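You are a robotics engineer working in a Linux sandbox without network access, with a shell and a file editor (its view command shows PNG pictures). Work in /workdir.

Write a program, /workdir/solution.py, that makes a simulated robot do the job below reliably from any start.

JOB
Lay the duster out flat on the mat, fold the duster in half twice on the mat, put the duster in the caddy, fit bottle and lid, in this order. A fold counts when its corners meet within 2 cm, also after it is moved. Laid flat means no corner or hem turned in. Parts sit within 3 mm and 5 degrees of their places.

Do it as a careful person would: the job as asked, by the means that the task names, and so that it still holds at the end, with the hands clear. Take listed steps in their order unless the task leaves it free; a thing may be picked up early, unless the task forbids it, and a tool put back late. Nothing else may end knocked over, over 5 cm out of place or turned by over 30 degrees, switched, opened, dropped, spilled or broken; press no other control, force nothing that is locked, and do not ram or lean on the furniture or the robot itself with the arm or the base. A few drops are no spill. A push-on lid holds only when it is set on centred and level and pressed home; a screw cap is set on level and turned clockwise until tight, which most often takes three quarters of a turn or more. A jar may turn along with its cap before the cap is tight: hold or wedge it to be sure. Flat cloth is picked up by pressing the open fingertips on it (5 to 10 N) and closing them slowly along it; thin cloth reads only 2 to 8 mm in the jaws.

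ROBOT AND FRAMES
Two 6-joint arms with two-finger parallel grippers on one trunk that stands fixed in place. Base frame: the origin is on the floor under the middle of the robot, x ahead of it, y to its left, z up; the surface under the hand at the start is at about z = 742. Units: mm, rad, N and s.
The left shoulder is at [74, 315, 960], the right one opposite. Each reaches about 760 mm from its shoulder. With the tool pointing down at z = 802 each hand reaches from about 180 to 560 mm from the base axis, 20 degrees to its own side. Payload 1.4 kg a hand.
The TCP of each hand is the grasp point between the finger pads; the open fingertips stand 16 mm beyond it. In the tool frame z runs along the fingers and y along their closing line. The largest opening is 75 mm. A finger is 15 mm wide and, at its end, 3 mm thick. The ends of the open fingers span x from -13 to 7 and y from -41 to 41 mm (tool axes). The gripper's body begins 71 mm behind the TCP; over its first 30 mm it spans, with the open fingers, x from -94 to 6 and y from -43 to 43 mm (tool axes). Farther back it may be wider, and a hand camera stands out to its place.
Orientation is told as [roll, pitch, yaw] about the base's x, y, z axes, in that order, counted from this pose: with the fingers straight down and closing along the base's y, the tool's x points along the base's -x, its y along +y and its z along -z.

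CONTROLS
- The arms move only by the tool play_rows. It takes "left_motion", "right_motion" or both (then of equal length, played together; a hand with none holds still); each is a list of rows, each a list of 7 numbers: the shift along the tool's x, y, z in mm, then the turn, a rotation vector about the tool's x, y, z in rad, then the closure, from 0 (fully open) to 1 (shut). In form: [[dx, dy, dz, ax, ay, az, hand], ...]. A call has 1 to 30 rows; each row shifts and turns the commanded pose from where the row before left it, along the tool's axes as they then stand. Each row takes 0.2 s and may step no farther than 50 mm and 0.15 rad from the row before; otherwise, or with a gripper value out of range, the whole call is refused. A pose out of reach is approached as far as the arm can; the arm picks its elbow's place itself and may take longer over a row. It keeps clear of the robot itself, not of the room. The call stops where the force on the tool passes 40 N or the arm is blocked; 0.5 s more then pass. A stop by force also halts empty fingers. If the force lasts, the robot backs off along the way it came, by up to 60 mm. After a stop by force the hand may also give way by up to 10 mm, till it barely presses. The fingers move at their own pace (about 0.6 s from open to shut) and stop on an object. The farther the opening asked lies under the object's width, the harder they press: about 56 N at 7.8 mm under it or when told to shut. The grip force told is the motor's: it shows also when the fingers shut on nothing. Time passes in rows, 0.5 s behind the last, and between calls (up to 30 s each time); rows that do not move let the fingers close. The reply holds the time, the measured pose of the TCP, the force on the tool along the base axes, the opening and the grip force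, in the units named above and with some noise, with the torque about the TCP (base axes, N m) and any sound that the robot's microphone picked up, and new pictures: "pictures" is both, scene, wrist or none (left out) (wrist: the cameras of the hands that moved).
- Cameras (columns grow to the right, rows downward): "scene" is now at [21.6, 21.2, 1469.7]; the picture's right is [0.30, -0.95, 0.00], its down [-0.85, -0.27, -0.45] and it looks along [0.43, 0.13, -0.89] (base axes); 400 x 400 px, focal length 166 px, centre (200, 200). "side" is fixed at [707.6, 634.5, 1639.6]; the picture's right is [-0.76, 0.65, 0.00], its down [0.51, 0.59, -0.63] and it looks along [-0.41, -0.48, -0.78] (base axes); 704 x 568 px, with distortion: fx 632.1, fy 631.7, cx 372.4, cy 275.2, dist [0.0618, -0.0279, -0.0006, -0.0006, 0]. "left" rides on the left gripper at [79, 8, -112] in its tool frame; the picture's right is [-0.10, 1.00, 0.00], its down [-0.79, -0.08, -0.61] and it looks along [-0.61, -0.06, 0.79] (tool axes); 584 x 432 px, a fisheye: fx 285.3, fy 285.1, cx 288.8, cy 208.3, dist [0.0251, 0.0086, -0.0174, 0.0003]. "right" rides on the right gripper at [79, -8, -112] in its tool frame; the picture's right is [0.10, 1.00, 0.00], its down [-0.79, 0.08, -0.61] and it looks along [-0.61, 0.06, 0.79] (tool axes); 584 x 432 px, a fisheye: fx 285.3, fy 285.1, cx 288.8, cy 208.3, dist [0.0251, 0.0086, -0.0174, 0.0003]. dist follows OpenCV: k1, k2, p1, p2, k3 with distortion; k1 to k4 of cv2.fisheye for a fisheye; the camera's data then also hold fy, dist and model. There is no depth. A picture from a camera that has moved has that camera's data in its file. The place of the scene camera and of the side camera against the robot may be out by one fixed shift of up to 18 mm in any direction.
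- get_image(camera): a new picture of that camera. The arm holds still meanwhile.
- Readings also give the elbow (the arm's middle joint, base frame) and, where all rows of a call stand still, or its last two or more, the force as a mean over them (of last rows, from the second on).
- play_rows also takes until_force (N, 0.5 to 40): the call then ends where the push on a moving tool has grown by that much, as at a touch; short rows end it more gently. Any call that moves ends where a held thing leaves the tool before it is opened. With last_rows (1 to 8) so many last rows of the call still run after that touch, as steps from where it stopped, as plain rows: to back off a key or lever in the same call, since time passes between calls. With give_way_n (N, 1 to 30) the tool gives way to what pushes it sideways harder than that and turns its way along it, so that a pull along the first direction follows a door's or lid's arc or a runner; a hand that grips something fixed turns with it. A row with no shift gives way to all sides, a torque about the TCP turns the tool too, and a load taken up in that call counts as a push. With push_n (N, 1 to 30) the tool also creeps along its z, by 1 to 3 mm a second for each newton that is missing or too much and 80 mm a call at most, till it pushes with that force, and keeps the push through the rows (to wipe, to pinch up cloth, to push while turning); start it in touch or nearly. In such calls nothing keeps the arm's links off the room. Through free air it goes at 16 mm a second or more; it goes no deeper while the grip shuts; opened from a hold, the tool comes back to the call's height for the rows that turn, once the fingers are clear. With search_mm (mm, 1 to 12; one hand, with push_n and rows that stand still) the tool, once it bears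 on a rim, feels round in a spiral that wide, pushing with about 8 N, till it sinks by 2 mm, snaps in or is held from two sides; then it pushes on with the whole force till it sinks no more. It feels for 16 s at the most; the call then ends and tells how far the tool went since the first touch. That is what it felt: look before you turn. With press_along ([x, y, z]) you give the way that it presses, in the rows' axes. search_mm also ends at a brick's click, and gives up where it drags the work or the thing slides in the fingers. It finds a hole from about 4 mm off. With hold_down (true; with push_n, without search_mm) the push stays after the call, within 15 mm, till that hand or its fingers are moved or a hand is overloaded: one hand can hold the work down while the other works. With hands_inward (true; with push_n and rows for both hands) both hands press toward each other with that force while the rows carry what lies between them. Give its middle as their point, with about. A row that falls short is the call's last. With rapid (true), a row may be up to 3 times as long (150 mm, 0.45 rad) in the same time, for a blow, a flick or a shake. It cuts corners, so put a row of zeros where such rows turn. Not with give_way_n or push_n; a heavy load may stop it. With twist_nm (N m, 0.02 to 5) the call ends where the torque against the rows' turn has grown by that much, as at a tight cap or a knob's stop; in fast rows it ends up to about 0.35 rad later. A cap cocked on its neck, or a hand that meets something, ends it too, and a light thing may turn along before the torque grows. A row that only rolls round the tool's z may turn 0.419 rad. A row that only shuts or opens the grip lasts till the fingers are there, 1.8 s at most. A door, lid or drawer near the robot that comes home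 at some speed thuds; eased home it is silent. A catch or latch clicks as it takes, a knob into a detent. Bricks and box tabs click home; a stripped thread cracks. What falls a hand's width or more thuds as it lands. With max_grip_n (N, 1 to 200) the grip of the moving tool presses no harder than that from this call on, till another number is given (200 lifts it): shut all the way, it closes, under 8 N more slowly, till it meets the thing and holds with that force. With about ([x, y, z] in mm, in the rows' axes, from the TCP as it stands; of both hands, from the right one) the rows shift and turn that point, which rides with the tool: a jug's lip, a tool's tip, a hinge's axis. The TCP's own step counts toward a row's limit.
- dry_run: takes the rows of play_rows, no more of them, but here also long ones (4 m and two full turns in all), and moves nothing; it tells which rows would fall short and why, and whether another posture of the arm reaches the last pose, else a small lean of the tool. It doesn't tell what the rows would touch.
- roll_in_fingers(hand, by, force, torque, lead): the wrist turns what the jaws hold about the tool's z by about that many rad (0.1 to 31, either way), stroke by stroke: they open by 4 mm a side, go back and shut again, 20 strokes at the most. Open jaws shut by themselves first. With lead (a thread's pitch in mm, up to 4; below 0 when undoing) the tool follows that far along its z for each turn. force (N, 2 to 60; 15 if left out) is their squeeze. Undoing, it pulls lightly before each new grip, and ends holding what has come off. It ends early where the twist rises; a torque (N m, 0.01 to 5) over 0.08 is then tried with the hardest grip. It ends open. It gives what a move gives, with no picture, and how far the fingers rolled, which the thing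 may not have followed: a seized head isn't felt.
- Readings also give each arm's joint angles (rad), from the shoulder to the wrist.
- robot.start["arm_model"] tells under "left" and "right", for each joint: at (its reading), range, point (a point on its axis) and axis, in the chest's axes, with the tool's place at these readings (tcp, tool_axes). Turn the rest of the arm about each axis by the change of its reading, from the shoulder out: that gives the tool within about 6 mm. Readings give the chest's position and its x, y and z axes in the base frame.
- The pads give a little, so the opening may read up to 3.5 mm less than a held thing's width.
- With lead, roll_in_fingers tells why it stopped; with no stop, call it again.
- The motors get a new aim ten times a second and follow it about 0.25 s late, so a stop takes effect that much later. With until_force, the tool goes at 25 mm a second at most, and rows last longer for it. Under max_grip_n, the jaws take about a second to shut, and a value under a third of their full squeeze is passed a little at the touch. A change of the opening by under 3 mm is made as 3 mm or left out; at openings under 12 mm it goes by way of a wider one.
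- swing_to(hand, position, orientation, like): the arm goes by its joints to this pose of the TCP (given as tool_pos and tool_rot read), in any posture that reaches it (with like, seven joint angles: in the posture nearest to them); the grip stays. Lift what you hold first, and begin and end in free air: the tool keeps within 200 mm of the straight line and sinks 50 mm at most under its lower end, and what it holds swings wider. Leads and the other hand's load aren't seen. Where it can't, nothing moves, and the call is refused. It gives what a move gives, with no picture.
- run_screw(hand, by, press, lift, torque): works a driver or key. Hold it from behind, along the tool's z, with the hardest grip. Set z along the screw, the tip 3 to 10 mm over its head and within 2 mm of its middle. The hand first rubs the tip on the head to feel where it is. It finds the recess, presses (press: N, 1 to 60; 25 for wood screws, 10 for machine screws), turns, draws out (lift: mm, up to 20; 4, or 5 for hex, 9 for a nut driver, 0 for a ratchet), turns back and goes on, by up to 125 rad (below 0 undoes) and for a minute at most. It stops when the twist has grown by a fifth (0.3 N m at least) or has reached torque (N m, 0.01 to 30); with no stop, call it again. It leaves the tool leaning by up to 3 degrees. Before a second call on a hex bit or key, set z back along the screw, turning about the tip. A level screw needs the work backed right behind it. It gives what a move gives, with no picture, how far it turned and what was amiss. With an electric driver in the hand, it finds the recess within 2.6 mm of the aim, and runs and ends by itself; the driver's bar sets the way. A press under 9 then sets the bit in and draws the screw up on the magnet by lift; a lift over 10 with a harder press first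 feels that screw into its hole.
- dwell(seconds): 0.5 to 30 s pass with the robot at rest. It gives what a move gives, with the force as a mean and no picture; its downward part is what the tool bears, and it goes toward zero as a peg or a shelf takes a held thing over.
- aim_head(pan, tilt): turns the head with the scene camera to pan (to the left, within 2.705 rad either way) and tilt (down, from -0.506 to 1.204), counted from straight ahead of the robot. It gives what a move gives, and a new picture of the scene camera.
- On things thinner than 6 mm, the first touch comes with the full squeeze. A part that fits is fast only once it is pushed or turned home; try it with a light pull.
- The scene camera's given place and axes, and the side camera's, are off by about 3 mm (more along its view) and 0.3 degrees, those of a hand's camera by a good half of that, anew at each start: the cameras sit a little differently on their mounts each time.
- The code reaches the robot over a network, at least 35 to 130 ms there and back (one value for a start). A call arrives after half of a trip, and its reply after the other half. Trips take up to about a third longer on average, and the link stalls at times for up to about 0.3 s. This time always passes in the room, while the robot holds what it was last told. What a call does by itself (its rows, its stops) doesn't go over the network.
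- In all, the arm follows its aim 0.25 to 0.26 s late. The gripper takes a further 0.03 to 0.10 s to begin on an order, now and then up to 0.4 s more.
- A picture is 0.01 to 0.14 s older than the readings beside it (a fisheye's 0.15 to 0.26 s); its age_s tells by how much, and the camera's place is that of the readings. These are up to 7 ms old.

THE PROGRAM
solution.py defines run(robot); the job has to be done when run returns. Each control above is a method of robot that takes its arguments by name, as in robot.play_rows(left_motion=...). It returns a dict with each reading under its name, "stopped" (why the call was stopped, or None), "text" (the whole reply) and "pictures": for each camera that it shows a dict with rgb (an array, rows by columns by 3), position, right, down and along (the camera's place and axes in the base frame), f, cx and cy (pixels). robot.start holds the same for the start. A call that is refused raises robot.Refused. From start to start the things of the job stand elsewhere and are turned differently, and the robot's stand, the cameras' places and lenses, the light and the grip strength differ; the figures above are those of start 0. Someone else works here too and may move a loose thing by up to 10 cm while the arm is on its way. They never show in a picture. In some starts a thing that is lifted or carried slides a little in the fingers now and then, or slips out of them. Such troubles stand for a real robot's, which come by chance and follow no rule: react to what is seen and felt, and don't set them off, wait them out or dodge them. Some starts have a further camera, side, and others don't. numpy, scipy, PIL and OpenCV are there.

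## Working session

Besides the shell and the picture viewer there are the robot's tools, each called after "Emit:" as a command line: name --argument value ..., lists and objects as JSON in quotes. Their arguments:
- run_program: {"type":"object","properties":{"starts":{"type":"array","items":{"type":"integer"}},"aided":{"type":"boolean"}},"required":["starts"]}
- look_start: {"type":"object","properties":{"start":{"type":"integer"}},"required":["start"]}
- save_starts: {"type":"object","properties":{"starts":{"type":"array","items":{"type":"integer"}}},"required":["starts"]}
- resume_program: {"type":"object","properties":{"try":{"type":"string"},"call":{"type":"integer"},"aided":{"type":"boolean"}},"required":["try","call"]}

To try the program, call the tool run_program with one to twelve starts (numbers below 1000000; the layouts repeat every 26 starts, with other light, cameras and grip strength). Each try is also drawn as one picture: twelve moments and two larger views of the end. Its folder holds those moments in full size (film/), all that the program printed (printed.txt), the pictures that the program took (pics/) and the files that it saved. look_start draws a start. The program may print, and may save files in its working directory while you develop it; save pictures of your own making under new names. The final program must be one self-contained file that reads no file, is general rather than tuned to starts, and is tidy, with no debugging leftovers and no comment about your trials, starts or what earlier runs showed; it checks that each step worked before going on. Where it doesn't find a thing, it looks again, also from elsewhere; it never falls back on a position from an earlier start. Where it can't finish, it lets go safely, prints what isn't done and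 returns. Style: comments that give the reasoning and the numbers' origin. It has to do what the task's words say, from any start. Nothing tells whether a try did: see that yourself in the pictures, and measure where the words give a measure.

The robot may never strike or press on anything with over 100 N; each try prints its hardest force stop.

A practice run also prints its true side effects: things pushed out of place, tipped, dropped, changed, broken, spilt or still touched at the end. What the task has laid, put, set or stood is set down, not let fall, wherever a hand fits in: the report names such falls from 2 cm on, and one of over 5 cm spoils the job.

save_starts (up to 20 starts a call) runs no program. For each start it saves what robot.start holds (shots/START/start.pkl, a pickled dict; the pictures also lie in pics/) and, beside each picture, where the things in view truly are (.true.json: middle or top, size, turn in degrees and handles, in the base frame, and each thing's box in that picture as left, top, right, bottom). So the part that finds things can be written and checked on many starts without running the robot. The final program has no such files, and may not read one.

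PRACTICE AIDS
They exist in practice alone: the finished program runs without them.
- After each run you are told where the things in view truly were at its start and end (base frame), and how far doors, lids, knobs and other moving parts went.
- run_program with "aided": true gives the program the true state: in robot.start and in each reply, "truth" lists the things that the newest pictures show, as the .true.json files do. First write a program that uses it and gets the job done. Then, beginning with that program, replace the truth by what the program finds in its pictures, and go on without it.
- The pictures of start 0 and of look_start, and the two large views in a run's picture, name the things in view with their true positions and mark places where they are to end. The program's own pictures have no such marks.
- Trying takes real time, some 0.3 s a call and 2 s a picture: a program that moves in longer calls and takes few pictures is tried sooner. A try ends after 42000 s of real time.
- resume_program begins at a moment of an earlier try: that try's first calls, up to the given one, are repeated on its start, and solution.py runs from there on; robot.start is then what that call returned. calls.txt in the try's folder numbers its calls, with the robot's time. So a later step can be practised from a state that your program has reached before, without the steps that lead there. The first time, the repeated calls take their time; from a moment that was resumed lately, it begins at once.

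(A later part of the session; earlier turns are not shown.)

```bash
cd /workdir && cat src/p08_opening.py
```

```text
# ----------------------------------------------------------------------------
# Opening the duster out
# ----------------------------------------------------------------------------

def work_square(rig):
    """Where the duster is laid out: well on the mat, and as near both arms as that allows."""
    return Square(rig.floor.nearest((410, 0), DUSTER / 2 + 22), rig.floor.yaw, DUSTER / 2)


def shake(rig, hands):
    """Flaps the hanging duster to and fro; folds that only friction keeps fall open."""
    beats = [(-35, 70), (35, 0), (-35, 70), (35, 0), (-35, 70), (0, 0)]
    rig.follow([poses_of(rig.shifted(hands, at(ahead * rig.floor.axes[0], up))) for ahead, up in np.repeat(beats, 2, axis=0)],
               still=4, rapid=True)


def draw_out(rig, hand):
    """Lifts the duster by one hand and trails it across the mat, ending low and still holding it."""
    floor, stance = rig.floor, rig.arms[hand].stance
    near, wide = max(floor.local(np.array([310.0, 0.0]))[0], -150), SIDE[hand] * (floor.half[1] - 30)
    start, end, middle = floor.place((near + 150, -wide)), floor.place((near, wide)), work_square(rig).centre
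    park(rig, [OTHER[hand]])

    def over(place, height, yaw, most=1.8, pitch=0.0):
        return {hand: Stance(at(place, MAT_Z + height), wrist_yaw(hand, place, yaw, most), pitch)}

    # It is lifted over the middle of the mat, where a slip does no harm. Its diagonal is 417 mm.
    rig.line((over((stance.tips[:2] + middle) / 2, max(200, stance.tips[2] - MAT_Z), stance.yaw), 35), (over(middle, 425, stance.yaw, 0.8), 40))
    if hand in holding(rig):
        shake(rig, [hand])
        back = heading(start - end)
        rig.line((over(start, 425, back, 0.3), 40), still=1)
        # At the end the hand leans away from the duster, to make room for the other.
        rig.line((over(start + 100 * unit(end - start), 385, back, 0.5), 30), (over(end, 70, back, 1.0, 0.6), 30))


class Spreading(TwoHands):
    """The way in which both hands, from these stances, lift the duster, stretch it and lay it down.

    `overhang` tells how far the held hem is beyond each hand's jaws."""

    TOP = DUSTER + 20

    def __init__(self, rig, stances, body, grips=None):
        super().__init__(stances)
        self.rig, self.floor = rig, rig.floor
        self.twist = wrap(self.floor.yaw + np.pi / 2 - self.line)
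        # The held hem is drawn away from the robot or toward it, whichever keeps the same
        # face up: turning the duster over would twist the corners in the jaws.
        self.way = 1 if cross2(along(self.line), body - self.middle) > -25 else -1
        self.overhang = dict.fromkeys(SIDE, 20.0)
        if grips:
            out = -self.way * left_of(unit((grips["left"].spot.tip - grips["right"].spot.tip)[:2]))
            self.overhang = {hand: np.clip(grip.overhang(out), 10, 62) for hand, grip in grips.items()}
        beyond = np.mean([*self.overhang.values()])
        # Along the mat: the duster ends 22 mm inside its edge, or where the hands can still stand upright.
        # A run of 400 mm drags the free hem 100 mm, as far as the arms' reach and the leaflet allow.
        origin = self.floor.local(np.zeros(2))[0]
        edge = self.floor.half[0] - 22
        self.end = self.way * np.clip(self.way * (origin + 395) + 130, DUSTER - edge - beyond, edge - beyond)
        self.start = np.clip(self.end - 400 * self.way, origin + 200, min(MAT_HALF + 15, origin + 720))
        self.hang = np.clip(self.start, origin + 300, origin + 480)
        self.length = DUSTER - beyond

    def over(self, middle, height, twist, width):
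        """Hands that are near each other lean apart."""
        inward = -0.6 * ramp(width, 280, 170) * along(self.line + twist)
        return {hand: stance.swung(SIDE[hand] * inward) for hand, stance in super().over(middle, height, twist, width).items()}

    def hold_at(self, ahead, height, width):
        """The hold so far along the mat; a wide one moves toward the mat's middle."""
        play = max(self.floor.half[1] - 30 - max(width, DUSTER) / 2, 0)
        middle = self.floor.place((ahead, np.clip(self.floor.local(np.zeros(2))[1], -play, play)))
        return self.over(middle, height, self.twist, width)

    def lift(self):
        width = max(self.width - 12, min(self.width, 220), 160)
        top = self.hold_at(self.hang, self.TOP, width)
        centre = (top["left"].tips + top["right"].tips)[:2] / 2
        return [(self.over(self.middle + (centre - self.middle) * share, height, share * self.twist, width), 35)
                for share, height in ((0.1, 120), (0.4, 220), (0.8, 290))] + [(top, 35)]

    def landing(self, width):
        """The stances at the end, and how far the hands must turn against the duster to have them."""
        ends, cost = self.hold_at(self.end, 3, width), 0.0
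        for hand, stance in ends.items():
            stance = stance.moved(at(self.way * (DUSTER - self.length - self.overhang[hand]) * self.floor.axes[0], 0))
            found = stances_at(self.rig, hand, stance.tips, [stance.yaw], [stance.pitch] if width < 220 else PITCHES)
            ends[hand] = found[0][1] if found else stance
            cost += abs(wrap(ends[hand].yaw - bearing(hand, stance.tips)) - self.yaw(hand, stance.tips, self.twist)) + (not found)
        if self.rig.stance_gap(ends) < 0:
            return self.hold_at(self.end, 5, width), cost + 1
        return ends, cost

    def is_clear(self):
        return all(self.rig.stance_gap(stances) > -8 for stances in straight(self.stances, self.lift()))

    def stretch(self):
        """Parts the hands until the soft arms stay behind their command, and tells the width.

        While it is less than a hem's, they pull harder: a fold may be all that holds."""
        arms = self.rig.arms
        width = norm(arms["left"].stance.tips - arms["right"].stance.tips)
        while width < DUSTER * np.sqrt(2) and len(holding(self.rig)) == 2:
            width += 22
            self.rig.line((self.hold_at(self.hang, self.TOP, width), 12), still=1)
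            reached = norm(arms["left"].tips() - arms["right"].tips())
            if width - reached > (13 if reached > 245 else 32):
                return max(reached - (4 if reached > 245 else 10), 150)
        return width

    def run(self):
        """Ends on the mat, still holding, and tells how wide the hold is."""
        rig, way = self.rig, self.way
        rig.line(*self.lift())
        width = self.stretch()
        if len(holding(rig)) < 2:
            return 0
        ends, cost = self.landing(width)
        back, out = at(-way * self.floor.axes[0], 0), at(self.floor.axes[1], 0)
        flap = max(DUSTER - self.length - 21, 20)    # what hangs over in front, beyond the top of the pinched loop
        say('lay way', way, 'start', float(self.start), 'end', float(self.end), 'twist', self.twist, 'width', width, 'overhang', np.array([*self.overhang.values()]), 'cost', float(cost)) #DEV

        def near_end(behind, height, inward=0.0):
            return {hand: s.moved(behind * back + height * UP - inward * SIDE[hand] * out) for hand, s in ends.items()}

        # The free hem meets the mat while the hands move on, so it trails instead of curling under.
        # For the same reason the hands back up as the held hem comes down.
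        rig.line((self.hold_at(self.start, self.length + 20, width), 30),
                 (self.hold_at(self.start + 120 * way, self.length - 45, width), 26),
                 (near_end(0, flap + 22), 30), (near_end(0, flap - 6), 10), (near_end(0.8 * flap, 2, 2), 6))
        return width


def best_pair(rig, duster, least, pinched):
    """Grips for both hands on what is most likely one hem, or None if no pair is worth `least`.

    Once the duster lies fairly open, only a hem of full length has both its corners free. The
    corners that were `pinched` last are better left to hang and trail, which smooths them."""
    pairs, fairly_open = [], ramp(duster.spread, 0.55, 0.7)
    for i, a in enumerate(duster.corners[:5]):
        for b in duster.corners[i + 1:9]:
            length = norm(a.tip - b.tip)
            worth = a.quality * (0.35 + 0.65 * ramp(b.quality, 0, 0.8))
            worth *= 0.3 + 0.7 * ramp(duster.bulge(a.tip, b.tip), 30, 12)
            worth *= 0.15 + 0.85 * ramp(length, 170 + 65 * fairly_open, 265 + 18 * fairly_open) * ramp(length, 330, 307)
            worth *= (1 - 0.15 * fairly_open) ** sum(norm(c.tip[:2] - place[:2]) < 75 for c in (a, b) for place in pinched)
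            if worth > least and 200 < length < 370:
                pairs += [(worth, a, b), (worth, b, a)]
    best = least, None
    for worth, left, right in sorted(pairs, key=lambda p: -p[0]):
        if worth <= best[0] or left.tip[1] < right.tip[1] - 110:
            continue
        choices = [{"left": a, "right": b} for a in spot_grips(rig, "left", left, toward=(right.tip - left.tip)[:2])[:7]
                   for b in spot_grips(rig, "right", right, toward=(left.tip - right.tip)[:2])[:7]]
        for grips in sorted(choices, key=lambda grips: grips["left"].cost + grips["right"].cost)[:18]:
            spreading = Spreading(rig, {hand: grip.shut() for hand, grip in grips.items()}, duster.centre, grips)
            value = worth * np.exp(-0.1 * (grips["left"].cost + grips["right"].cost) - 0.06 * abs(spreading.twist))
            if value > best[0]:
                value *= np.exp(-0.25 * spreading.landing(260)[1])
            if value > best[0] and grips_gap(rig, grips) > 0 and spreading.is_clear():
                best = value, grips
    say('pair', best[0], least) #DEV
    return best[1]


def best_first_grip(rig, duster, hem):
    """One hand's grip on the likeliest corner, or on its longer hem; the hand on the mat's side trails it out more easily."""
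    best = 0.0, None
    for corner in duster.corners[:6]:
        longer = int(np.argmax(corner.runs))
        spot = corner.hem_spot(longer, min(corner.runs[longer] - 25, 110)) if hem and corner.runs[longer] > 75 else corner
        for hand in SIDE:
            for grip in spot_grips(rig, hand, spot)[:1]:
                value = corner.quality * np.exp(-0.25 * grip.cost + SIDE[hand] * (rig.mat.centre[1] - 40) / 500)
                best = max(best, (value, {hand: grip}), key=lambda b: b[0])
    return best[1]


def best_second_grip(rig, hand, duster):
    """The free hand's grip on the trailed-out duster: the held corner's neighbour, if that shows.

    The opposite corner would give two stacked triangles, so a point on one of its hems is taken instead.
    If the duster is still a lump, its far end will do, as the stretch opens it."""
    held, best = rig.arms[OTHER[hand]].stance, (0.0, None)
    end = duster.border[np.argmax(np.linalg.norm(duster.border - held.tips[:2], axis=1))]
    spots = [(0.03, Spot(end, unit(end - held.tips[:2]), duster.eye))]
    for corner in duster.corners[:8]:
        length = norm(corner.tip - held.tips)
        if length > 335:
            spots.append((0.15 * corner.quality, corner))
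            spots += [(corner.quality * (0.3 + 0.6 * ramp(run, 75, 155)), corner.hem_spot(hem, min(run - 25, 130)))
                      for hem, run in enumerate(corner.runs) if run >= 75]
        elif length > 130:
            neighbour = ramp(length, 215, 245) * ramp(length, 305, 280)
            spots.append((corner.quality * (0.2 + 0.4 * ramp(length, 130, 205) + 1.6 * neighbour), corner))
    for worth, spot in sorted(spots, key=lambda s: -s[0]):
        for grip in spot_grips(rig, hand, spot)[:8] if worth > best[0] else []:
            spreading = Spreading(rig, {hand: grip.shut(), OTHER[hand]: held}, duster.centre)
            if grips_gap(rig, {hand: grip}) > 0 and spreading.is_clear():
                best = max(best, (worth * np.exp(-0.15 * grip.cost), {hand: grip}), key=lambda b: b[0])
                break
    say('second', best[0], [(round(float(w), 2), int(norm(s.tip - held.tips))) for w, s in spots]) #DEV
    return best[1]


def fetch(rig):
    """Finds the duster in the caddy or anywhere on the table, and trails it back onto the mat."""
    def finder(view, place):
        try:
            duster = Duster([view], place.centre, 230)
        except Failed:
            return None
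        return duster if rig.mat.local(duster.centre)[0] < MAT_HALF else None   # the leaflet shows a duster too

    duster = search(rig, "duster", finder, [Square(rig.caddy.centre, 0, 150)] + table_places(rig, -1))
    others = [box for name, (box, _) in rig.room.items() if name not in ("caddy", "lid")]
    contour = duster.border.astype(np.float32)

    def worth(place):
        """Well inside its outline, and clear of the caddy's walls and the other things."""
        clear = min(abs(rig.caddy.outside(place)), *(box.distance(place) for box in others))
        return min(cv2.pointPolygonTest(contour, place, True), 30) + min(clear, 55) - 0.02 * norm(place - duster.centre)

    place = np.array(max(product(*np.linspace(contour.min(0), contour.max(0), 21).T), key=worth), float)
    hand = "left" if place[1] > 0 else "right"
    park(rig, [OTHER[hand]])
    grip = Grip(None, Stance(at(place, MAT_Z + 3), bearing(hand, place)), 44, np.zeros(2), 0)
    if pinch(rig, {hand: grip}):
        rig.line(({hand: rig.arms[hand].stance.raised_to(MAT_Z + 380)}, 30))
        draw_out(rig, hand)
        set_down(rig)


def spread_once(rig, duster, stuck, pinched):
    """One round of opening the duster out. Every round tends to free more of its hem and corners."""
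    best = duster.corners[0].quality if duster.corners else 0
    least = max(best * (0.2 - 0.17 * ramp(duster.spread, 0.4, 0.8)), 0.02)
    grips = None if stuck else best_pair(rig, duster, least, pinched)
    if grips is None:
        grips = best_first_grip(rig, duster, hem=stuck % 2 == 0 and stuck > 0)
        if grips is None:
            raise Failed("no corner of the duster is in reach")
        park(rig, [hand for hand in SIDE if hand not in grips])
    if len(take_hold(rig, grips)) == 1:
        draw_out(rig, holding(rig)[0])
    for last in (False, False, True):
        if len(holding(rig)) == 1:
            free, grips = OTHER[holding(rig)[0]], None
            duster = survey(rig, [free], Square(work_square(rig).place((-20, 30 * SIDE[free])), 0, 150), 380)
            second = duster and best_second_grip(rig, free, duster)
            if second:
                take_hold(rig, second)
        if len(holding(rig)) < 2:
            break
        width = Spreading(rig, {hand: arm.stance for hand, arm in rig.arms.items()}, duster.centre, grips).run()
        if len(holding(rig)) < 2:
            break
        if last or width < DUSTER + 20:
            let_go(rig, SIDE)
            break
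        # Held wider than a hem, it lies as two stacked triangles, and their tip is next to both held corners.
        free = min(SIDE, key=lambda hand: getattr(rig.arms[hand].grip.spot, "quality", 0) - (rig.arms[hand].width > 2.9))
        say('diagonal', width, 'free', free) #DEV
        let_go(rig, [free])
        rig.line(({OTHER[free]: rig.arms[OTHER[free]].stance.moved(15 * UP).swung(-0.3 * SIDE[OTHER[free]] * rig.floor.axes[1])}, 10))
    # With one hand left on it, it is trailed out and set down rather than dropped.
    for hand in holding(rig):
        if rig.arms[hand].stance.tips[2] > MAT_Z + 100:
            draw_out(rig, hand)
    set_down(rig)


class Hem:
    """One of the four sides of a duster that lies roughly square, from its outline's farthest points."""

    def __init__(self, duster, tips, index):
        a, b, c, d = np.roll(tips, -index, axis=0)
        self.ends, self.way, self.lack = (a, b), unit(b - a), DUSTER - norm(b - a)
        self.out, self.bulge = -left_of(self.way), duster.bulge(a, b)
        self.slack = DUSTER - (norm(c - b) + norm(a - d)) / 2   # what the duster lacks behind this hem


def hems_of(duster, mat):
    tips = duster.tips(duster.rectangle(mat.axes[0]))
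    return [Hem(duster, tips, index) for index in range(4)]


def iron(rig, hem, outward):
    """Shut fingertips press on both corners of a hem, drag it outward and then pull it taut.

    That draws out ridges and pleats, and makes none of its own, as a pinch would."""
    ends = [(end + 15 * side * hem.way - 13 * hem.out, -side * hem.way) for end, side in zip(hem.ends, (1, -1))]
    outward = np.clip(rig.floor.room(hem.ends, hem.out) - 16, 0, outward)
    # It is also drawn sideways if an end is off the mat, or would be once it is taut.
    rooms = [rig.floor.room(hem.ends, apart) - 12 - np.clip(hem.lack, 0, 70) / 2 for _, apart in ends]
    aside = (np.clip(-rooms[0], 0, max(rooms[1], 0)) - np.clip(-rooms[1], 0, max(rooms[0], 0))) * hem.way
    best = np.inf, None, None
    for order in (dict(zip(SIDE, ends)), dict(zip(SIDE, ends[::-1]))):
        legs = [{hand: outward * hem.out + aside + 5 * apart for hand, (_, apart) in order.items()},
                {hand: 6 * hem.out + (14 + np.clip(hem.lack, 0, 70) / 2) * apart for hand, (_, apart) in order.items()}]
        found = [stances_at(rig, hand, at(place, MAT_Z + 2), bearing(hand, place) + np.array([0, 1.3, -1.3]))[:4]
                 for hand, (place, _) in order.items()]
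        for (cost_left, left), (cost_right, right) in product(*found):
            starts = rig.kept_apart({"left": left, "right": right})
            cost = cost_left + cost_right + 2 * norm(starts["left"].pointing() - left.pointing())
            steps = [{hand: s.moved(at(sum(leg[hand] for leg in legs[:done]) + np.zeros(2), height)) for hand, s in starts.items()}
                     for done, height in ((0, 60), (0, 0), (1, 0), (2, 0))]
            if cost < best[0] and rig.stance_gap(*steps) > -3:
                best = cost, starts, legs
    cost, starts, legs = best
    say('IRON', *hem.ends, 'lack', hem.lack, 'bulge', hem.bulge, 'slack', float(hem.slack), 'outward', float(outward), 'aside', aside, 'cost', float(cost)) #DEV
    if starts is None:
        return False
    for arm in rig.arms.values():
        arm.closure = 1.0
    rig.swing({hand: s.moved(60 * UP) for hand, s in starts.items()})
    rig.line(({hand: s.moved(12 * UP) for hand, s in starts.items()}, 20), still=1)
    rig.settle(SIDE, tries=1)
    rig.line((starts, 10))
    rig.press(SIDE, 4)
    rig.slide(legs, 4)
    rise(rig, SIDE)
    return True


class Opener:
    """Chooses the next step toward a flat duster, and remembers what has been tried."""

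    def __init__(self, rig):
        self.rig = rig
        self.before, self.stuck = 0.0, 0
        self.pinched, self.ironed = [], []     # where the hands last held it; the ways it has been ironed since

    def hems_to_iron(self, duster):
        """The hem that was held comes first, as the slack lies there; then the worst of the others."""
        hems = hems_of(duster, self.rig.mat)
        if duster.spread < 0.7 or max(max(hem.lack, 1.5 * hem.bulge) for hem in hems) > 95 or len(self.ironed) >= 4:
            return
        for hem in hems:
            hem.done = sum(hem.out @ way > 0.7 for way in self.ironed)
            hem.held = bool(self.pinched) and hem.out @ unit(np.mean(self.pinched, axis=0)[:2] - duster.centre) > 0.7
            hem.off = 8 - self.rig.floor.room(duster.border, -hem.out)
        for hem in hems:
            if hem.held and not hem.done and max(hem.slack, hem.lack, hem.bulge) > 7:
                yield hem, max(hem.slack + 12, hem.off + 10, 15)
        for hem in sorted(hems, key=lambda hem: -hem.lack - hem.bulge):
            if not hem.done and (hem.lack > 9 or hem.bulge > 7 or hem.off > 4 or self.rig.mat.outside(np.array(hem.ends)).max() > -3):
                yield hem, max(hem.bulge + 8, hem.off + 10)

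    def is_done(self, duster):
        """A corner or hem that is turned in shortens a side or bends it by 20 mm or more; less than that are ripples.

        Those are ironed out too, as long as that promises to help."""
        hems, mat = hems_of(duster, self.rig.mat), self.rig.mat
        say('flat?', 'lack', np.array([h.lack for h in hems]), 'bulge', np.array([h.bulge for h in hems]), 'out', float(mat.outside(duster.border).max()), 'yaw', heading(hems[0].way)) #DEV
        ripples = 11 if len(self.ironed) < 2 and any(self.hems_to_iron(duster)) else 17
        return (not duster.unseen and duster.spread > 0.965 and mat.outside(duster.border).max() < 0
                and all(max(hem.lack, 1.3 * hem.bulge) < ripples for hem in hems))

    def step(self, duster):
        for hem, outward in self.hems_to_iron(duster):
            self.ironed.append(hem.out)
            if iron(self.rig, hem, outward):
                return
        # A round that opened nothing would only repeat itself: two layers were pinched as one.
        failed = duster.spread < min(self.before + 0.03, 0.62) or (abs(duster.spread - self.before) < 0.004 and duster.spread < 0.9)
        self.stuck, self.before, self.ironed = self.stuck + failed, 0.0 if failed else duster.spread, []
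        spread_once(self.rig, duster, self.stuck * failed, self.pinched)
        self.pinched = [arm.tips() for arm in self.rig.arms.values()]
```

```bash
cd /workdir && cat src/p09_folding.py
```

```text
# ----------------------------------------------------------------------------
# Folding the duster and putting it away
#
# The first fold is draped: the duster is pinched on its middle line and lifted,
# so that its halves hang against each other, and is then laid down trailing.
# The strip that this gives would hang in flutes, so its end is laid over instead.
# ----------------------------------------------------------------------------

FOLD_BITE = 44.0
HANG = DUSTER / 2 - FOLD_BITE / 2       # what hangs below the jaws
SLANTS = [1.1, 1.27, 1.4]


class Drape(TwoHands):
    """The way in which both hands lift the duster by a fold and lay it down around `centre`.

    They turn it by about `slant`, so that the strip points away from the robot: only so can both get
    at its far end. It is drawn toward the side of the hand at that end, which then keeps its hold."""

    def __init__(self, rig, stances, centre, slant):
        super().__init__(stances)
        self.rig, self.centre, self.slant, self.far = rig, centre, slant, "left" if slant < 0 else "right"
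        self.twist, self.way, across = wrap(slant + np.pi / 2 - self.line), -along(slant), along(slant + np.pi / 2)
        self.end = centre + (HANG - DUSTER / 4) * self.way
        self.strip = Square(centre, heading(self.way), (DUSTER / 4 - 2, DUSTER / 2))
        # The run is as long as the room allows; what it has beyond HANG drags the hems straight.
        for self.run in range(240, 150, -10):
            self.start = self.end - self.run * self.way
            hems = self.start + np.outer((1, -1), across) * (self.width / 2 + 20)
            if rig.floor.outside(hems).max() < 20 and hems[:, 0].min() > 235:
                break

    def held(self, middle, height, share=1.0, swing=0.0):
        return {hand: Stance(s.tips, s.yaw, self.stances[hand].pitch, self.stances[hand].roll).swung(-swing * self.way).eased(hand)
                for hand, s in self.over(middle, height, share * self.twist, self.width + 2).items()}

    def lifting(self):
        return [(self.held(self.middle, height, 0), 16) for height in (90, HANG + 40)]

    def laying(self):
        return [(self.held(self.middle + share * (self.start - self.middle), HANG + 30, share), 24) for share in (0.33, 0.67, 1)] + \
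            [(self.held(self.start + 70 * self.way, HANG - 20), 20), (self.held(self.end - 35 * self.way, 26, 1, 0.3), 20),
             (self.held(self.end, 13, 1, 0.3), 12)]

    def cost(self):
        """Of turning the hands against the cloth, leaning them, coming near things, and a short run."""
        cost = (240 - self.run) / 100
        for stances in (self.held(self.start, HANG + 30), self.held(self.end + 30 * self.way, 13)):
            leans = [stance.lean(hand) for hand, stance in stances.items()]
            if None in leans or min(body_gap(hand, inverse(hand, *s.leant(hand, lean))[0])
                                    for (hand, s), lean in zip(stances.items(), leans)) < 0:
                return np.inf
            cost += sum(leans) + max(-self.rig.stance_gap(stances), 0) / 10
            cost += sum(abs(wrap(s.yaw - self.stances[hand].yaw - self.twist)) for hand, s in stances.items())
        return cost

    def perform(self):
        rig = self.rig
        say('drape', self.centre, 'twist', self.twist, 'way', self.way * 100, 'run', self.run, 'width', self.width, 'cost', float(self.cost())) #DEV
        rig.line(*self.lifting(), still=2)
        dev_look(rig, [], 'draped') #DEV
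        if len(holding(rig)) < 2:
            raise Failed("the duster slipped out of the jaws")
        rig.line(*self.laying(), still=1)
        rig.settle(SIDE, tries=1)
        dev_look(rig, SIDE, 'laid') #DEV
        self.release(OTHER[self.far])

    def release(self, hand):
        """The ridge that was in the jaws still stands; the rear finger tips it over forward."""
        rig = self.rig
        rig.grip({hand: 26}, still=1)
        rig.line((rig.shifted([hand], at(42 * self.way, 0)), 10), (rig.shifted([hand], at(44 * self.way, 45)), 20))
        rig.arms[hand].grip = None


def folded(duster, way, folds):
    """The rectangle of a duster with so many neat folds, its first axis toward the last one; else None.

    The layers can't be told apart from above, but where two corners miss each other, the outline
    is longer by half as much, or no rectangle."""
    box = duster.rectangle(way)
    stray = box.outside(duster.border)
    excess = 2 * box.half - ((143, 293), (143, 143))[folds - 1]
    dev_fold(DEV['rig'], duster, box, stray) #DEV
    return box if excess.min() > -12 and excess.max() < 20 and np.abs(stray).max() < 20 else None


def strain(rig, stances):
    """How awkward {hand: stance} is: leans and turned-back yaws in rad, and more where room is short."""
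    cost, angles = 0.0, {}
    for hand, stance in stances.items():
        eased = stance.eased(hand)
        lean = eased.lean(hand)
        if lean is None:
            return np.inf
        angles[hand] = inverse(hand, *eased.leant(hand, lean))[0]
        room = rig.room_gap(hand, angles[hand])
        cost += lean + abs(wrap(eased.yaw - stance.yaw)) + max(14 - room, 0) / 25 + max(-room, 0) / 3
    return cost + max(-rig.arms_gap(angles), 0) / 4


def easiest(rig, options):
    """Of options (cost, {hand: stance}, ...), the one of least cost and strain, as (both together, its index)."""
    best = np.inf, 0
    for index in np.argsort([option[0] for option in options]):
        cost, *steps = options[index]
        if cost >= best[0]:
            break
        for stances in steps:
            cost += strain(rig, stances) / len(steps) if cost < best[0] else 0
        best = min(best, (cost, index))
    return best


def standing_corner(view, guess, hem, down):
    """Where a picture shows the corner of an upright piece of cloth near this guess; None if it doesn't.

    Its edges run about along `hem` and `down` from it. The depth is taken from their plane."""
    uv = view.project([guess, guess + 10 * hem, guess + 10 * down])
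    out, radius = -unit(unit(uv[1] - uv[0]) + unit(uv[2] - uv[0])), view.focal[0] * 42 / norm(guess - view.p)
    pixels = np.vstack([np.argwhere(part)[:, ::-1] for part in blobs(view.yellow(), 300)] + [uv[:1] - radius * out])
    pixels = pixels[np.linalg.norm(pixels - uv[0], axis=1) < radius + 1]
    tip = pixels[np.argmax(pixels @ out)] + out
    ray, normal = view.rot @ view.rays(tip)[0], np.cross(hem, down)
    return view.p + ray * ((guess - view.p) @ normal) / (ray @ normal) if norm(tip - uv[0]) < radius - 3 else None


class Doubling:
    """The way in which the strip's far end is laid over onto its near end.

    A new pinch would take only the top layer. But the `first` hand still holds the closed edge, from
    which both layers hang alike, and lifts it over the diagonal. That stands both hems on edge,
    and the `second` hand takes them by their faces beside the open corner."""

    ASTRIDE, SLIDING = 56.0, 14.0   # the second hand's openings
    HOLD = 22.0, 19.0               # its hold: from the corner, and over the hems
    BEYOND = 2.0                    # the outer layer has the longer way round the fold, and ends 9 mm behind the inner
    ARC = [(-0.35, 0.68), (0.05, 0.85), (0.45, 0.68), (0.78, 0.36), (1, 0)]     # a little inside the taut circle

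    def __init__(self, rig, strip):
        self.rig, self.first = rig, "left" if strip.axes[0][1] > 0 else "right"
        self.second, (self.width, self.length) = OTHER[self.first], 2 * strip.half
        self.across, self.way = strip.axes[0], -np.sign(strip.axes[1][0]) * strip.axes[1]
        self.origin = strip.centre - (self.length * self.way + self.width * self.across) / 2
        self.corner, self.end = self.place(4, 4, 14), self.place(self.length, 0, 0)
        self.diagonal = unit(self.way + self.across)
        # Just so high that the hems are taut and upright. Any higher, and the inner one falls away from the outer.
        self.lifted = Stance(self.place(75, self.width - 73, 98), heading(-self.diagonal), 0.6)
        cost, stance = self.astride(self.corner)
        hem = self.hem_from(self.corner)[0]
        self.hold = self.HOLD
        # The hems slope when they are gripped. Unless that hand then brings them level, the open edge sags in a flute.
        leans = [lean for lean in product((0.6, 0.75, 0.9), (0, 0.15, 0.3), (0.7, 0.55, 0.4, 0.25, 0.1)) if sum(lean[:2]) > 0.7]
        more, index = easiest(rig, [(np.abs(np.subtract(lean, (0.6, stance.pointing() @ hem, 0.7))) @ (0.3, 2, 0.6),
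                                     self.carried(lean, 1, 0), self.carried(lean, *self.ARC[2])) for lean in leans])
        self.lean, self.cost = leans[index], cost + more

    def place(self, onward, across, height):
        """Counted from the far end's open corner."""
        return at(self.origin + onward * self.way + across * self.across, MAT_Z + height)

    def for_second(self, options):
        cost, index = easiest(self.rig, [(cost, {self.first: self.lifted, self.second: stance}) for cost, stance in options])
        return cost, options[index][1]

    def watching(self):
        """The second hand looks at the face of the lifted end."""
        return self.for_second([(back / 200 + height / 100 - pitch, Stance(self.place(back, -back, height), heading(self.across - self.way), pitch))
                                for back, height, pitch in product((35, 55, 75), (65, 90), (0.55, 0.4, 0.25))])[1]

    def hem_from(self, corner):
        """The ways along the standing hems, and from them down into the cloth."""
        hem, diagonal = unit(self.lifted.tips - corner), at(self.diagonal, 0)
        return hem, unit(diagonal - hem * (hem @ diagonal))

    def astride(self, corner):
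        """The second hand about the hems, as (cost, stance): so far up them that its lower finger clears the strip."""
        (hem, down), options, back = self.hem_from(corner), [], np.sign(cross2(self.way, self.across))
        for off, pitch in product((0, 0.2, 0.4), (0.85, 0.7, 0.55, 0.4)):
            stance = Stance(corner + 38 * hem + 18 * down, heading(self.diagonal) + back * off, pitch, back * 0.15).eased(self.second)
            rot = stance.leant(self.second, stance.lean(self.second) or 0)[1]
            askew = np.arccos(min(abs(rot[:, 1] @ np.cross(hem, down)), 1))
            stance = stance_of(stance.tips - rot @ (-3, 0, TIP), rot)
            lacking = max(MAT_Z + 11 + abs(rot[2, 1]) * self.ASTRIDE / 2 - stance.tips[2], 0)
            options.append((2.5 * askew + 1.5 * abs(rot[:, 2] @ hem - 0.1), stance.moved(lacking * hem / hem[2])))
        return self.for_second(options)

    def carried(self, lean, onward, up):
        """Both hands at a point of the arc, which is told in radii from the new fold.

        The roll in the first hand's jaws ends up pointing the other way, so that hand makes half a turn, as far as it can."""
        stances = {}
        for hand, (across, held), inward in zip((self.first, self.second), ((self.width - 17, 15), self.hold),
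                                                (-lean[0] * self.across, lean[1] * self.across)):
            radius = self.length / 2 - held
            tips = self.end[:2] + (onward * radius + max(onward, 0) * self.BEYOND - self.length / 2) * self.way + across * self.across
            yaw = wrap(heading(inward if hand == self.first else self.across) - bearing(hand, tips)) - (hand == self.first) * SIDE[hand] * onward * np.pi / 2
            stance = Stance(at(tips, MAT_Z + 18 + up * (radius - 12)), bearing(hand, tips) + np.clip(yaw, -1.85, 1.85))
            stances[hand] = stance.swung(inward - (hand == self.second) * lean[2] * max(onward, 0) * self.way)
        return stances

    def take_hems(self):
        """The second hand finds the standing corner, and shuts on the hems beside it."""
        rig, arm = self.rig, self.rig.arms[self.second]
        rig.line(({self.second: self.watching()}, 25), still=3)
        corner = standing_corner(rig.look(self.second), self.corner, *self.hem_from(self.corner))
        dev_at(self, 'lifted', [], corner) #DEV
        if corner is None:
            return False
        (hem, down), (cost, stance) = self.hem_from(corner), self.astride(corner)
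        if cost > 5:
            return False
        arm.grip, above = Grip(None, stance, self.ASTRIDE, np.zeros(2), cost), {self.second: stance.moved(-58 * down)}
        rig.line((above, 22), still=1)
        rig.line(({self.second: stance.moved(-24 * down)}, 14), ({self.second: stance}, 10), still=1)
        rig.settle([self.second], tries=2)
        dev_at(self, 'astride', [self.second], 'err', (arm.tips() - stance.tips).round().tolist(), 'cost', float(cost), 'level', float(arm.pose()[1][:, 2] @ hem), 'askew', float(np.arccos(abs(arm.pose()[1][:, 1] @ np.cross(hem, down)))), 'roll', float(arm.pose()[1][2, 1])) #DEV
        # With the jaws nearly shut it can slide down to the corner, whose tips then cannot splay.
        rig.rub({self.second: np.zeros(3)}, {self.second: self.SLIDING}, 0, 5)
        rig.line(({self.second: stance.moved(corner + np.dot(self.HOLD, (hem, down)) - stance.tips)}, 6), still=1)
        rig.settle([self.second], tries=2)
        self.hold = (arm.tips() - corner) @ hem, (arm.tips() - corner) @ down
        dev_at(self, 'slid', [self.second], np.array(self.hold)) #DEV
        rig.grip({self.second: 0}, still=2)
        dev_at(self, 'shut', []) #DEV
        if self.second in holding(rig):
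            return True
        rig.grip({self.second: self.ASTRIDE / 2})
        rig.line((above, 14))
        rig.grip({self.second: self.ASTRIDE})
        arm.grip = None
        return False

    def perform(self):
        rig = self.rig
        say('doubling', self.first, 'cost', float(self.cost), 'lean', self.lean, 'origin', self.origin, 'way', self.way * 100) #DEV
        rig.arms[self.second].closure = 1 - self.ASTRIDE / OPENING
        rig.swing({self.second: self.watching()})
        dev_at(self, 'before', []) #DEV
        low = rig.arms[self.first].stance
        half_way = {self.first: Stance(self.place(45, self.width - 48, 60), heading(-self.across - 2 * self.way), 0.45)}
        rig.line((half_way, 14), ({self.first: self.lifted}, 14), still=1)
        rig.settle([self.first], tries=2)
        if not any(self.first in holding(rig) and self.take_hems() for _ in range(2)):
            rig.line(({self.second: self.watching()}, 25))
            rig.line((half_way, 14), ({self.first: low}, 12))
            let_go(rig, [self.first], 10)
            raise Failed("the hand got no hold on both hems")
        legs = [(self.carried(self.lean, *point), 15) for point in self.ARC]
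        rig.line(*legs[:2], still=3)
        if len(holding(rig)) < 2:
            raise Failed("the duster slipped out of the jaws")
        # The pinch has shifted the strip a little, so its near corner is looked for anew.
        corners = [c.tip for c in Sighting(rig.look(self.second), self.end, 80).corners
                   if c.out @ unit(self.way - self.across) > 0.75 and norm(c.tip - self.end) < 45]
        self.end = min(corners, key=lambda tip: norm(tip - self.end), default=self.end)
        dev_at(self, 'top', [], len(corners), self.end) #DEV
        rig.line(*[(self.carried(self.lean, *point), step) for point, step in zip(self.ARC[2:], (15, 12, 8))], still=1)
        rig.settle(SIDE, tries=2)
        dev_at(self, 'laid', [self.second]) #DEV
        # What stood in the jaws springs forward and flat as they make way.
        rig.grip(dict.fromkeys(SIDE, 26), still=1)
        rig.line((rig.shifted(SIDE, at(28 * self.way, 8)), 8), (rig.shifted(SIDE, at(24 * self.way, 90)), 25))
        for arm in rig.arms.values():
            arm.grip = None


def plan_folds(rig, box):
    """Grips on the middles of the side hems, and the drape from there that leaves the second fold easy."""
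    choices, plans, tried, best = [], [], set(), (np.inf, None, None)
    for hand, side in SIDE.items():
        spot = Spot(box.place((0, side * box.half[1])), side * box.axes[1])
        grips = grips_at(rig, hand, spot, -15 * spot.out, box.axes[0], FOLD_BITE)
        choices.append({grip.stance.yaw > 0: grip for grip in grips[::-1]}.values())   # the best that faces each way
    for slant in rig.floor.yaw + np.array(SLANTS):
        extent = DUSTER / 2 * np.abs(left_of(along(slant))) + DUSTER / 4 * np.abs(along(slant))
        for centre in {tuple(rig.floor.nearest(wish, extent - 5).round()) for wish in product((415, 430, 445), (-110, -50, 0, 50, 110))}:
            for left, right in product(*choices):
                drape = Drape(rig, {"left": left.stance, "right": right.stance}, np.array(centre), slant)
                if np.cos(drape.stances[drape.far].yaw + drape.twist) > 0:  # else that hand could not turn on
                    plans.append((left.cost + right.cost + drape.cost(), {"left": left, "right": right}, drape))
    for cost, grips, drape in sorted(plans, key=lambda plan: plan[0]):
        layout = *drape.centre, drape.slant
        if cost + 2 < best[0] and layout not in tried:    # no second fold comes cheaper than that
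            tried.add(layout)
            best = min(best, (cost + Doubling(rig, drape.strip).cost, grips, drape), key=lambda b: b[0])
    if best[1] is None:
        raise Failed("the duster's hems are out of reach")
    say('plan', float(best[0]), [(h, g.stance.tips, round(g.stance.yaw, 2), round(g.stance.pitch, 1)) for h, g in best[1].items()]) #DEV
    return best[1:]


def fold_twice(rig, duster):
    """Both hands fold the flat duster; gives the packet as it should now lie."""
    grips, plan = plan_folds(rig, duster.rectangle(rig.floor.axes[0]))
    if len(pinch(rig, grips)) < 2:
        raise Failed("the hands got no hold on the duster's hems")
    drape = Drape(rig, {hand: arm.stance for hand, arm in rig.arms.items()}, plan.centre, plan.slant)
    drape.perform()
    views = look_at(rig, [OTHER[drape.far]], spread_over(drape.strip, MAT_Z), 320) + [rig.look(drape.far)]
    duster = Duster(views, drape.centre)
    duster.border = duster.border[np.linalg.norm(duster.border - rig.arms[drape.far].tips()[:2], axis=1) > 55]
    strip = folded(duster, drape.way, 1)
    save_state(rig, '1_%d' % DEV['calls']) #DEV
    if strip is None or drape.far not in holding(rig):
        drape.release(drape.far)
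        raise Failed("the first fold is not neat")
    doubling = Doubling(rig, strip)
    doubling.perform()
    return Square(doubling.place(0.75 * doubling.length, doubling.width / 2, 0), heading(-doubling.way), DUSTER / 4)


def put_away(rig, packet):
    """Takes the folded duster by its closed edge, and trails it over the caddy's rim.

    Held there, its layers can neither slide nor swing on each other. Hanging free
    it would droop and lose its shape, so its tail stays down all the way."""
    park(rig, ["left"])
    locate_caddy(rig)
    hand, caddy, out, way = "right", rig.caddy, -packet.axes[1], -rig.caddy.axes[1]
    dev_pk(rig, 'before', [], out) #DEV
    # One finger stands on the mat and is drawn to the other, so that every layer rises between them.
    spot, bite = Spot(packet.place((0, -packet.half[1])), out, raised=True), 72
    bite = DEV['V'].get('bite', bite) #DEV
    grips = grips_at(rig, hand, spot, (9 - bite / 2) * out, -out, bite, drawn=True, layers=4)
    if not grips or not pinch(rig, {hand: grips[0]}, lift=14):
        raise Failed("the hand got no hold on the folded duster")
    dev_pk(rig, 'held', [hand], out) #DEV
    stance, entry = rig.arms[hand].stance, caddy.centre - (RIM_HALF + 10) * way
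    start, share = stance.tips[:2], np.linspace(0, 1, 13)[1:, None]
    pull = 0.25 * norm(entry - start)
    curve = (1 - share)**2 * (start + share * (2 * start + 3 * pull * out)) + share**2 * ((3 - 2 * share) * entry - 3 * (1 - share) * pull * way)
    tail, legs = start - 70 * out, []
    for place in [*curve, *np.linspace(entry, caddy.centre + 22 * way, 10)[1:]]:
        ahead = unit(place - tail)
        tail, past = place - 70 * ahead, (place - caddy.centre) @ way + RIM_HALF
        z = np.interp(past, (-75, -18, 35, 75, 102, 118), (760, 822, 822, 800, 770, 754))
        legs.append(({hand: Stance(at(place, z), wrist_yaw(hand, place, stance.yaw + wrap(heading(ahead) - heading(out))))}, 12))
    rig.line(*legs[:12], still=1); dev_pk(rig, 'entry', [hand], way); rig.line(*legs[12:16], still=1); dev_pk(rig, 'rim', [], way); legs = legs[16:] #DEV
    rig.line(*legs, still=1)
    dev_pk(rig, 'inside', [hand], way) #DEV
    if hand not in holding(rig):
        raise Failed("the duster slipped out of the jaws")
    rig.rub({hand: at(8 * way, 2)}, {hand: 28}, 0, 3)
    rise(rig, [hand])
    return way


def lies_in_caddy(rig, way):
    """Still folded, and wholly below and within the rim, so that the lid will fit."""
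    view = look_at(rig, ["right"], spread_over(rig.caddy, 770), 330)[0]
    duster = Duster([view], rig.caddy.centre, 200)
    at_rim = view.on_plane(view.project(np.c_[duster.border, np.full(len(duster.border), CLOTH_Z)]), RIM_Z)
    say('in caddy', float(rig.caddy.outside(at_rim).max())) #DEV
    dev_pk(rig, 'after', [], way) #DEV
    return folded(duster, way, 2) is not None and rig.caddy.outside(at_rim).max() < 2


def stow_duster(rig):
    """Opens, folds and stows the duster. Each step starts from a new look, and a fold that is not neat is undone."""
    opener, work = Opener(rig), work_square(rig)
    packet, strayed = None, False
    packet = DEV.pop('resume', None) #DEV
    for _ in range(70):
        try:
            expected, packet = packet, None
            square = Square(expected.centre, expected.yaw, 100) if expected else Square(work.centre, work.yaw, work.half + 30)
            duster = None if strayed else survey(rig, SIDE, square, 320 if expected else 420)
            if duster is None or rig.mat.outside(duster.centre) > 0:
                strayed = False
                fetch(rig)
                continue
            packet = expected and folded(duster, expected.axes[0], 2)
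            if not packet: dev_round(rig, duster) #DEV
            if expected and not packet and DEV.get('once'): raise TimeUp() #DEV
            if packet or opener.is_done(duster): save_state(rig, '%d_%d' % (2 * bool(packet), DEV['calls'])) #DEV
            if packet:
                way = put_away(rig, packet)
                if lies_in_caddy(rig, way):
                    return
                if DEV.get('once'): raise TimeUp() #DEV
                packet, strayed = None, True
            elif opener.is_done(duster):
                opener = Opener(rig)
                packet = fold_twice(rig, duster)
            else:
                opener.step(duster)
        except Failed as failure:
            print("while handling the duster:", failure)
            say('FAILED', failure) #DEV
            if DEV.get('once'): raise TimeUp() #DEV
            retreat(rig)
    raise Failed("the duster is not folded and in the caddy")
```

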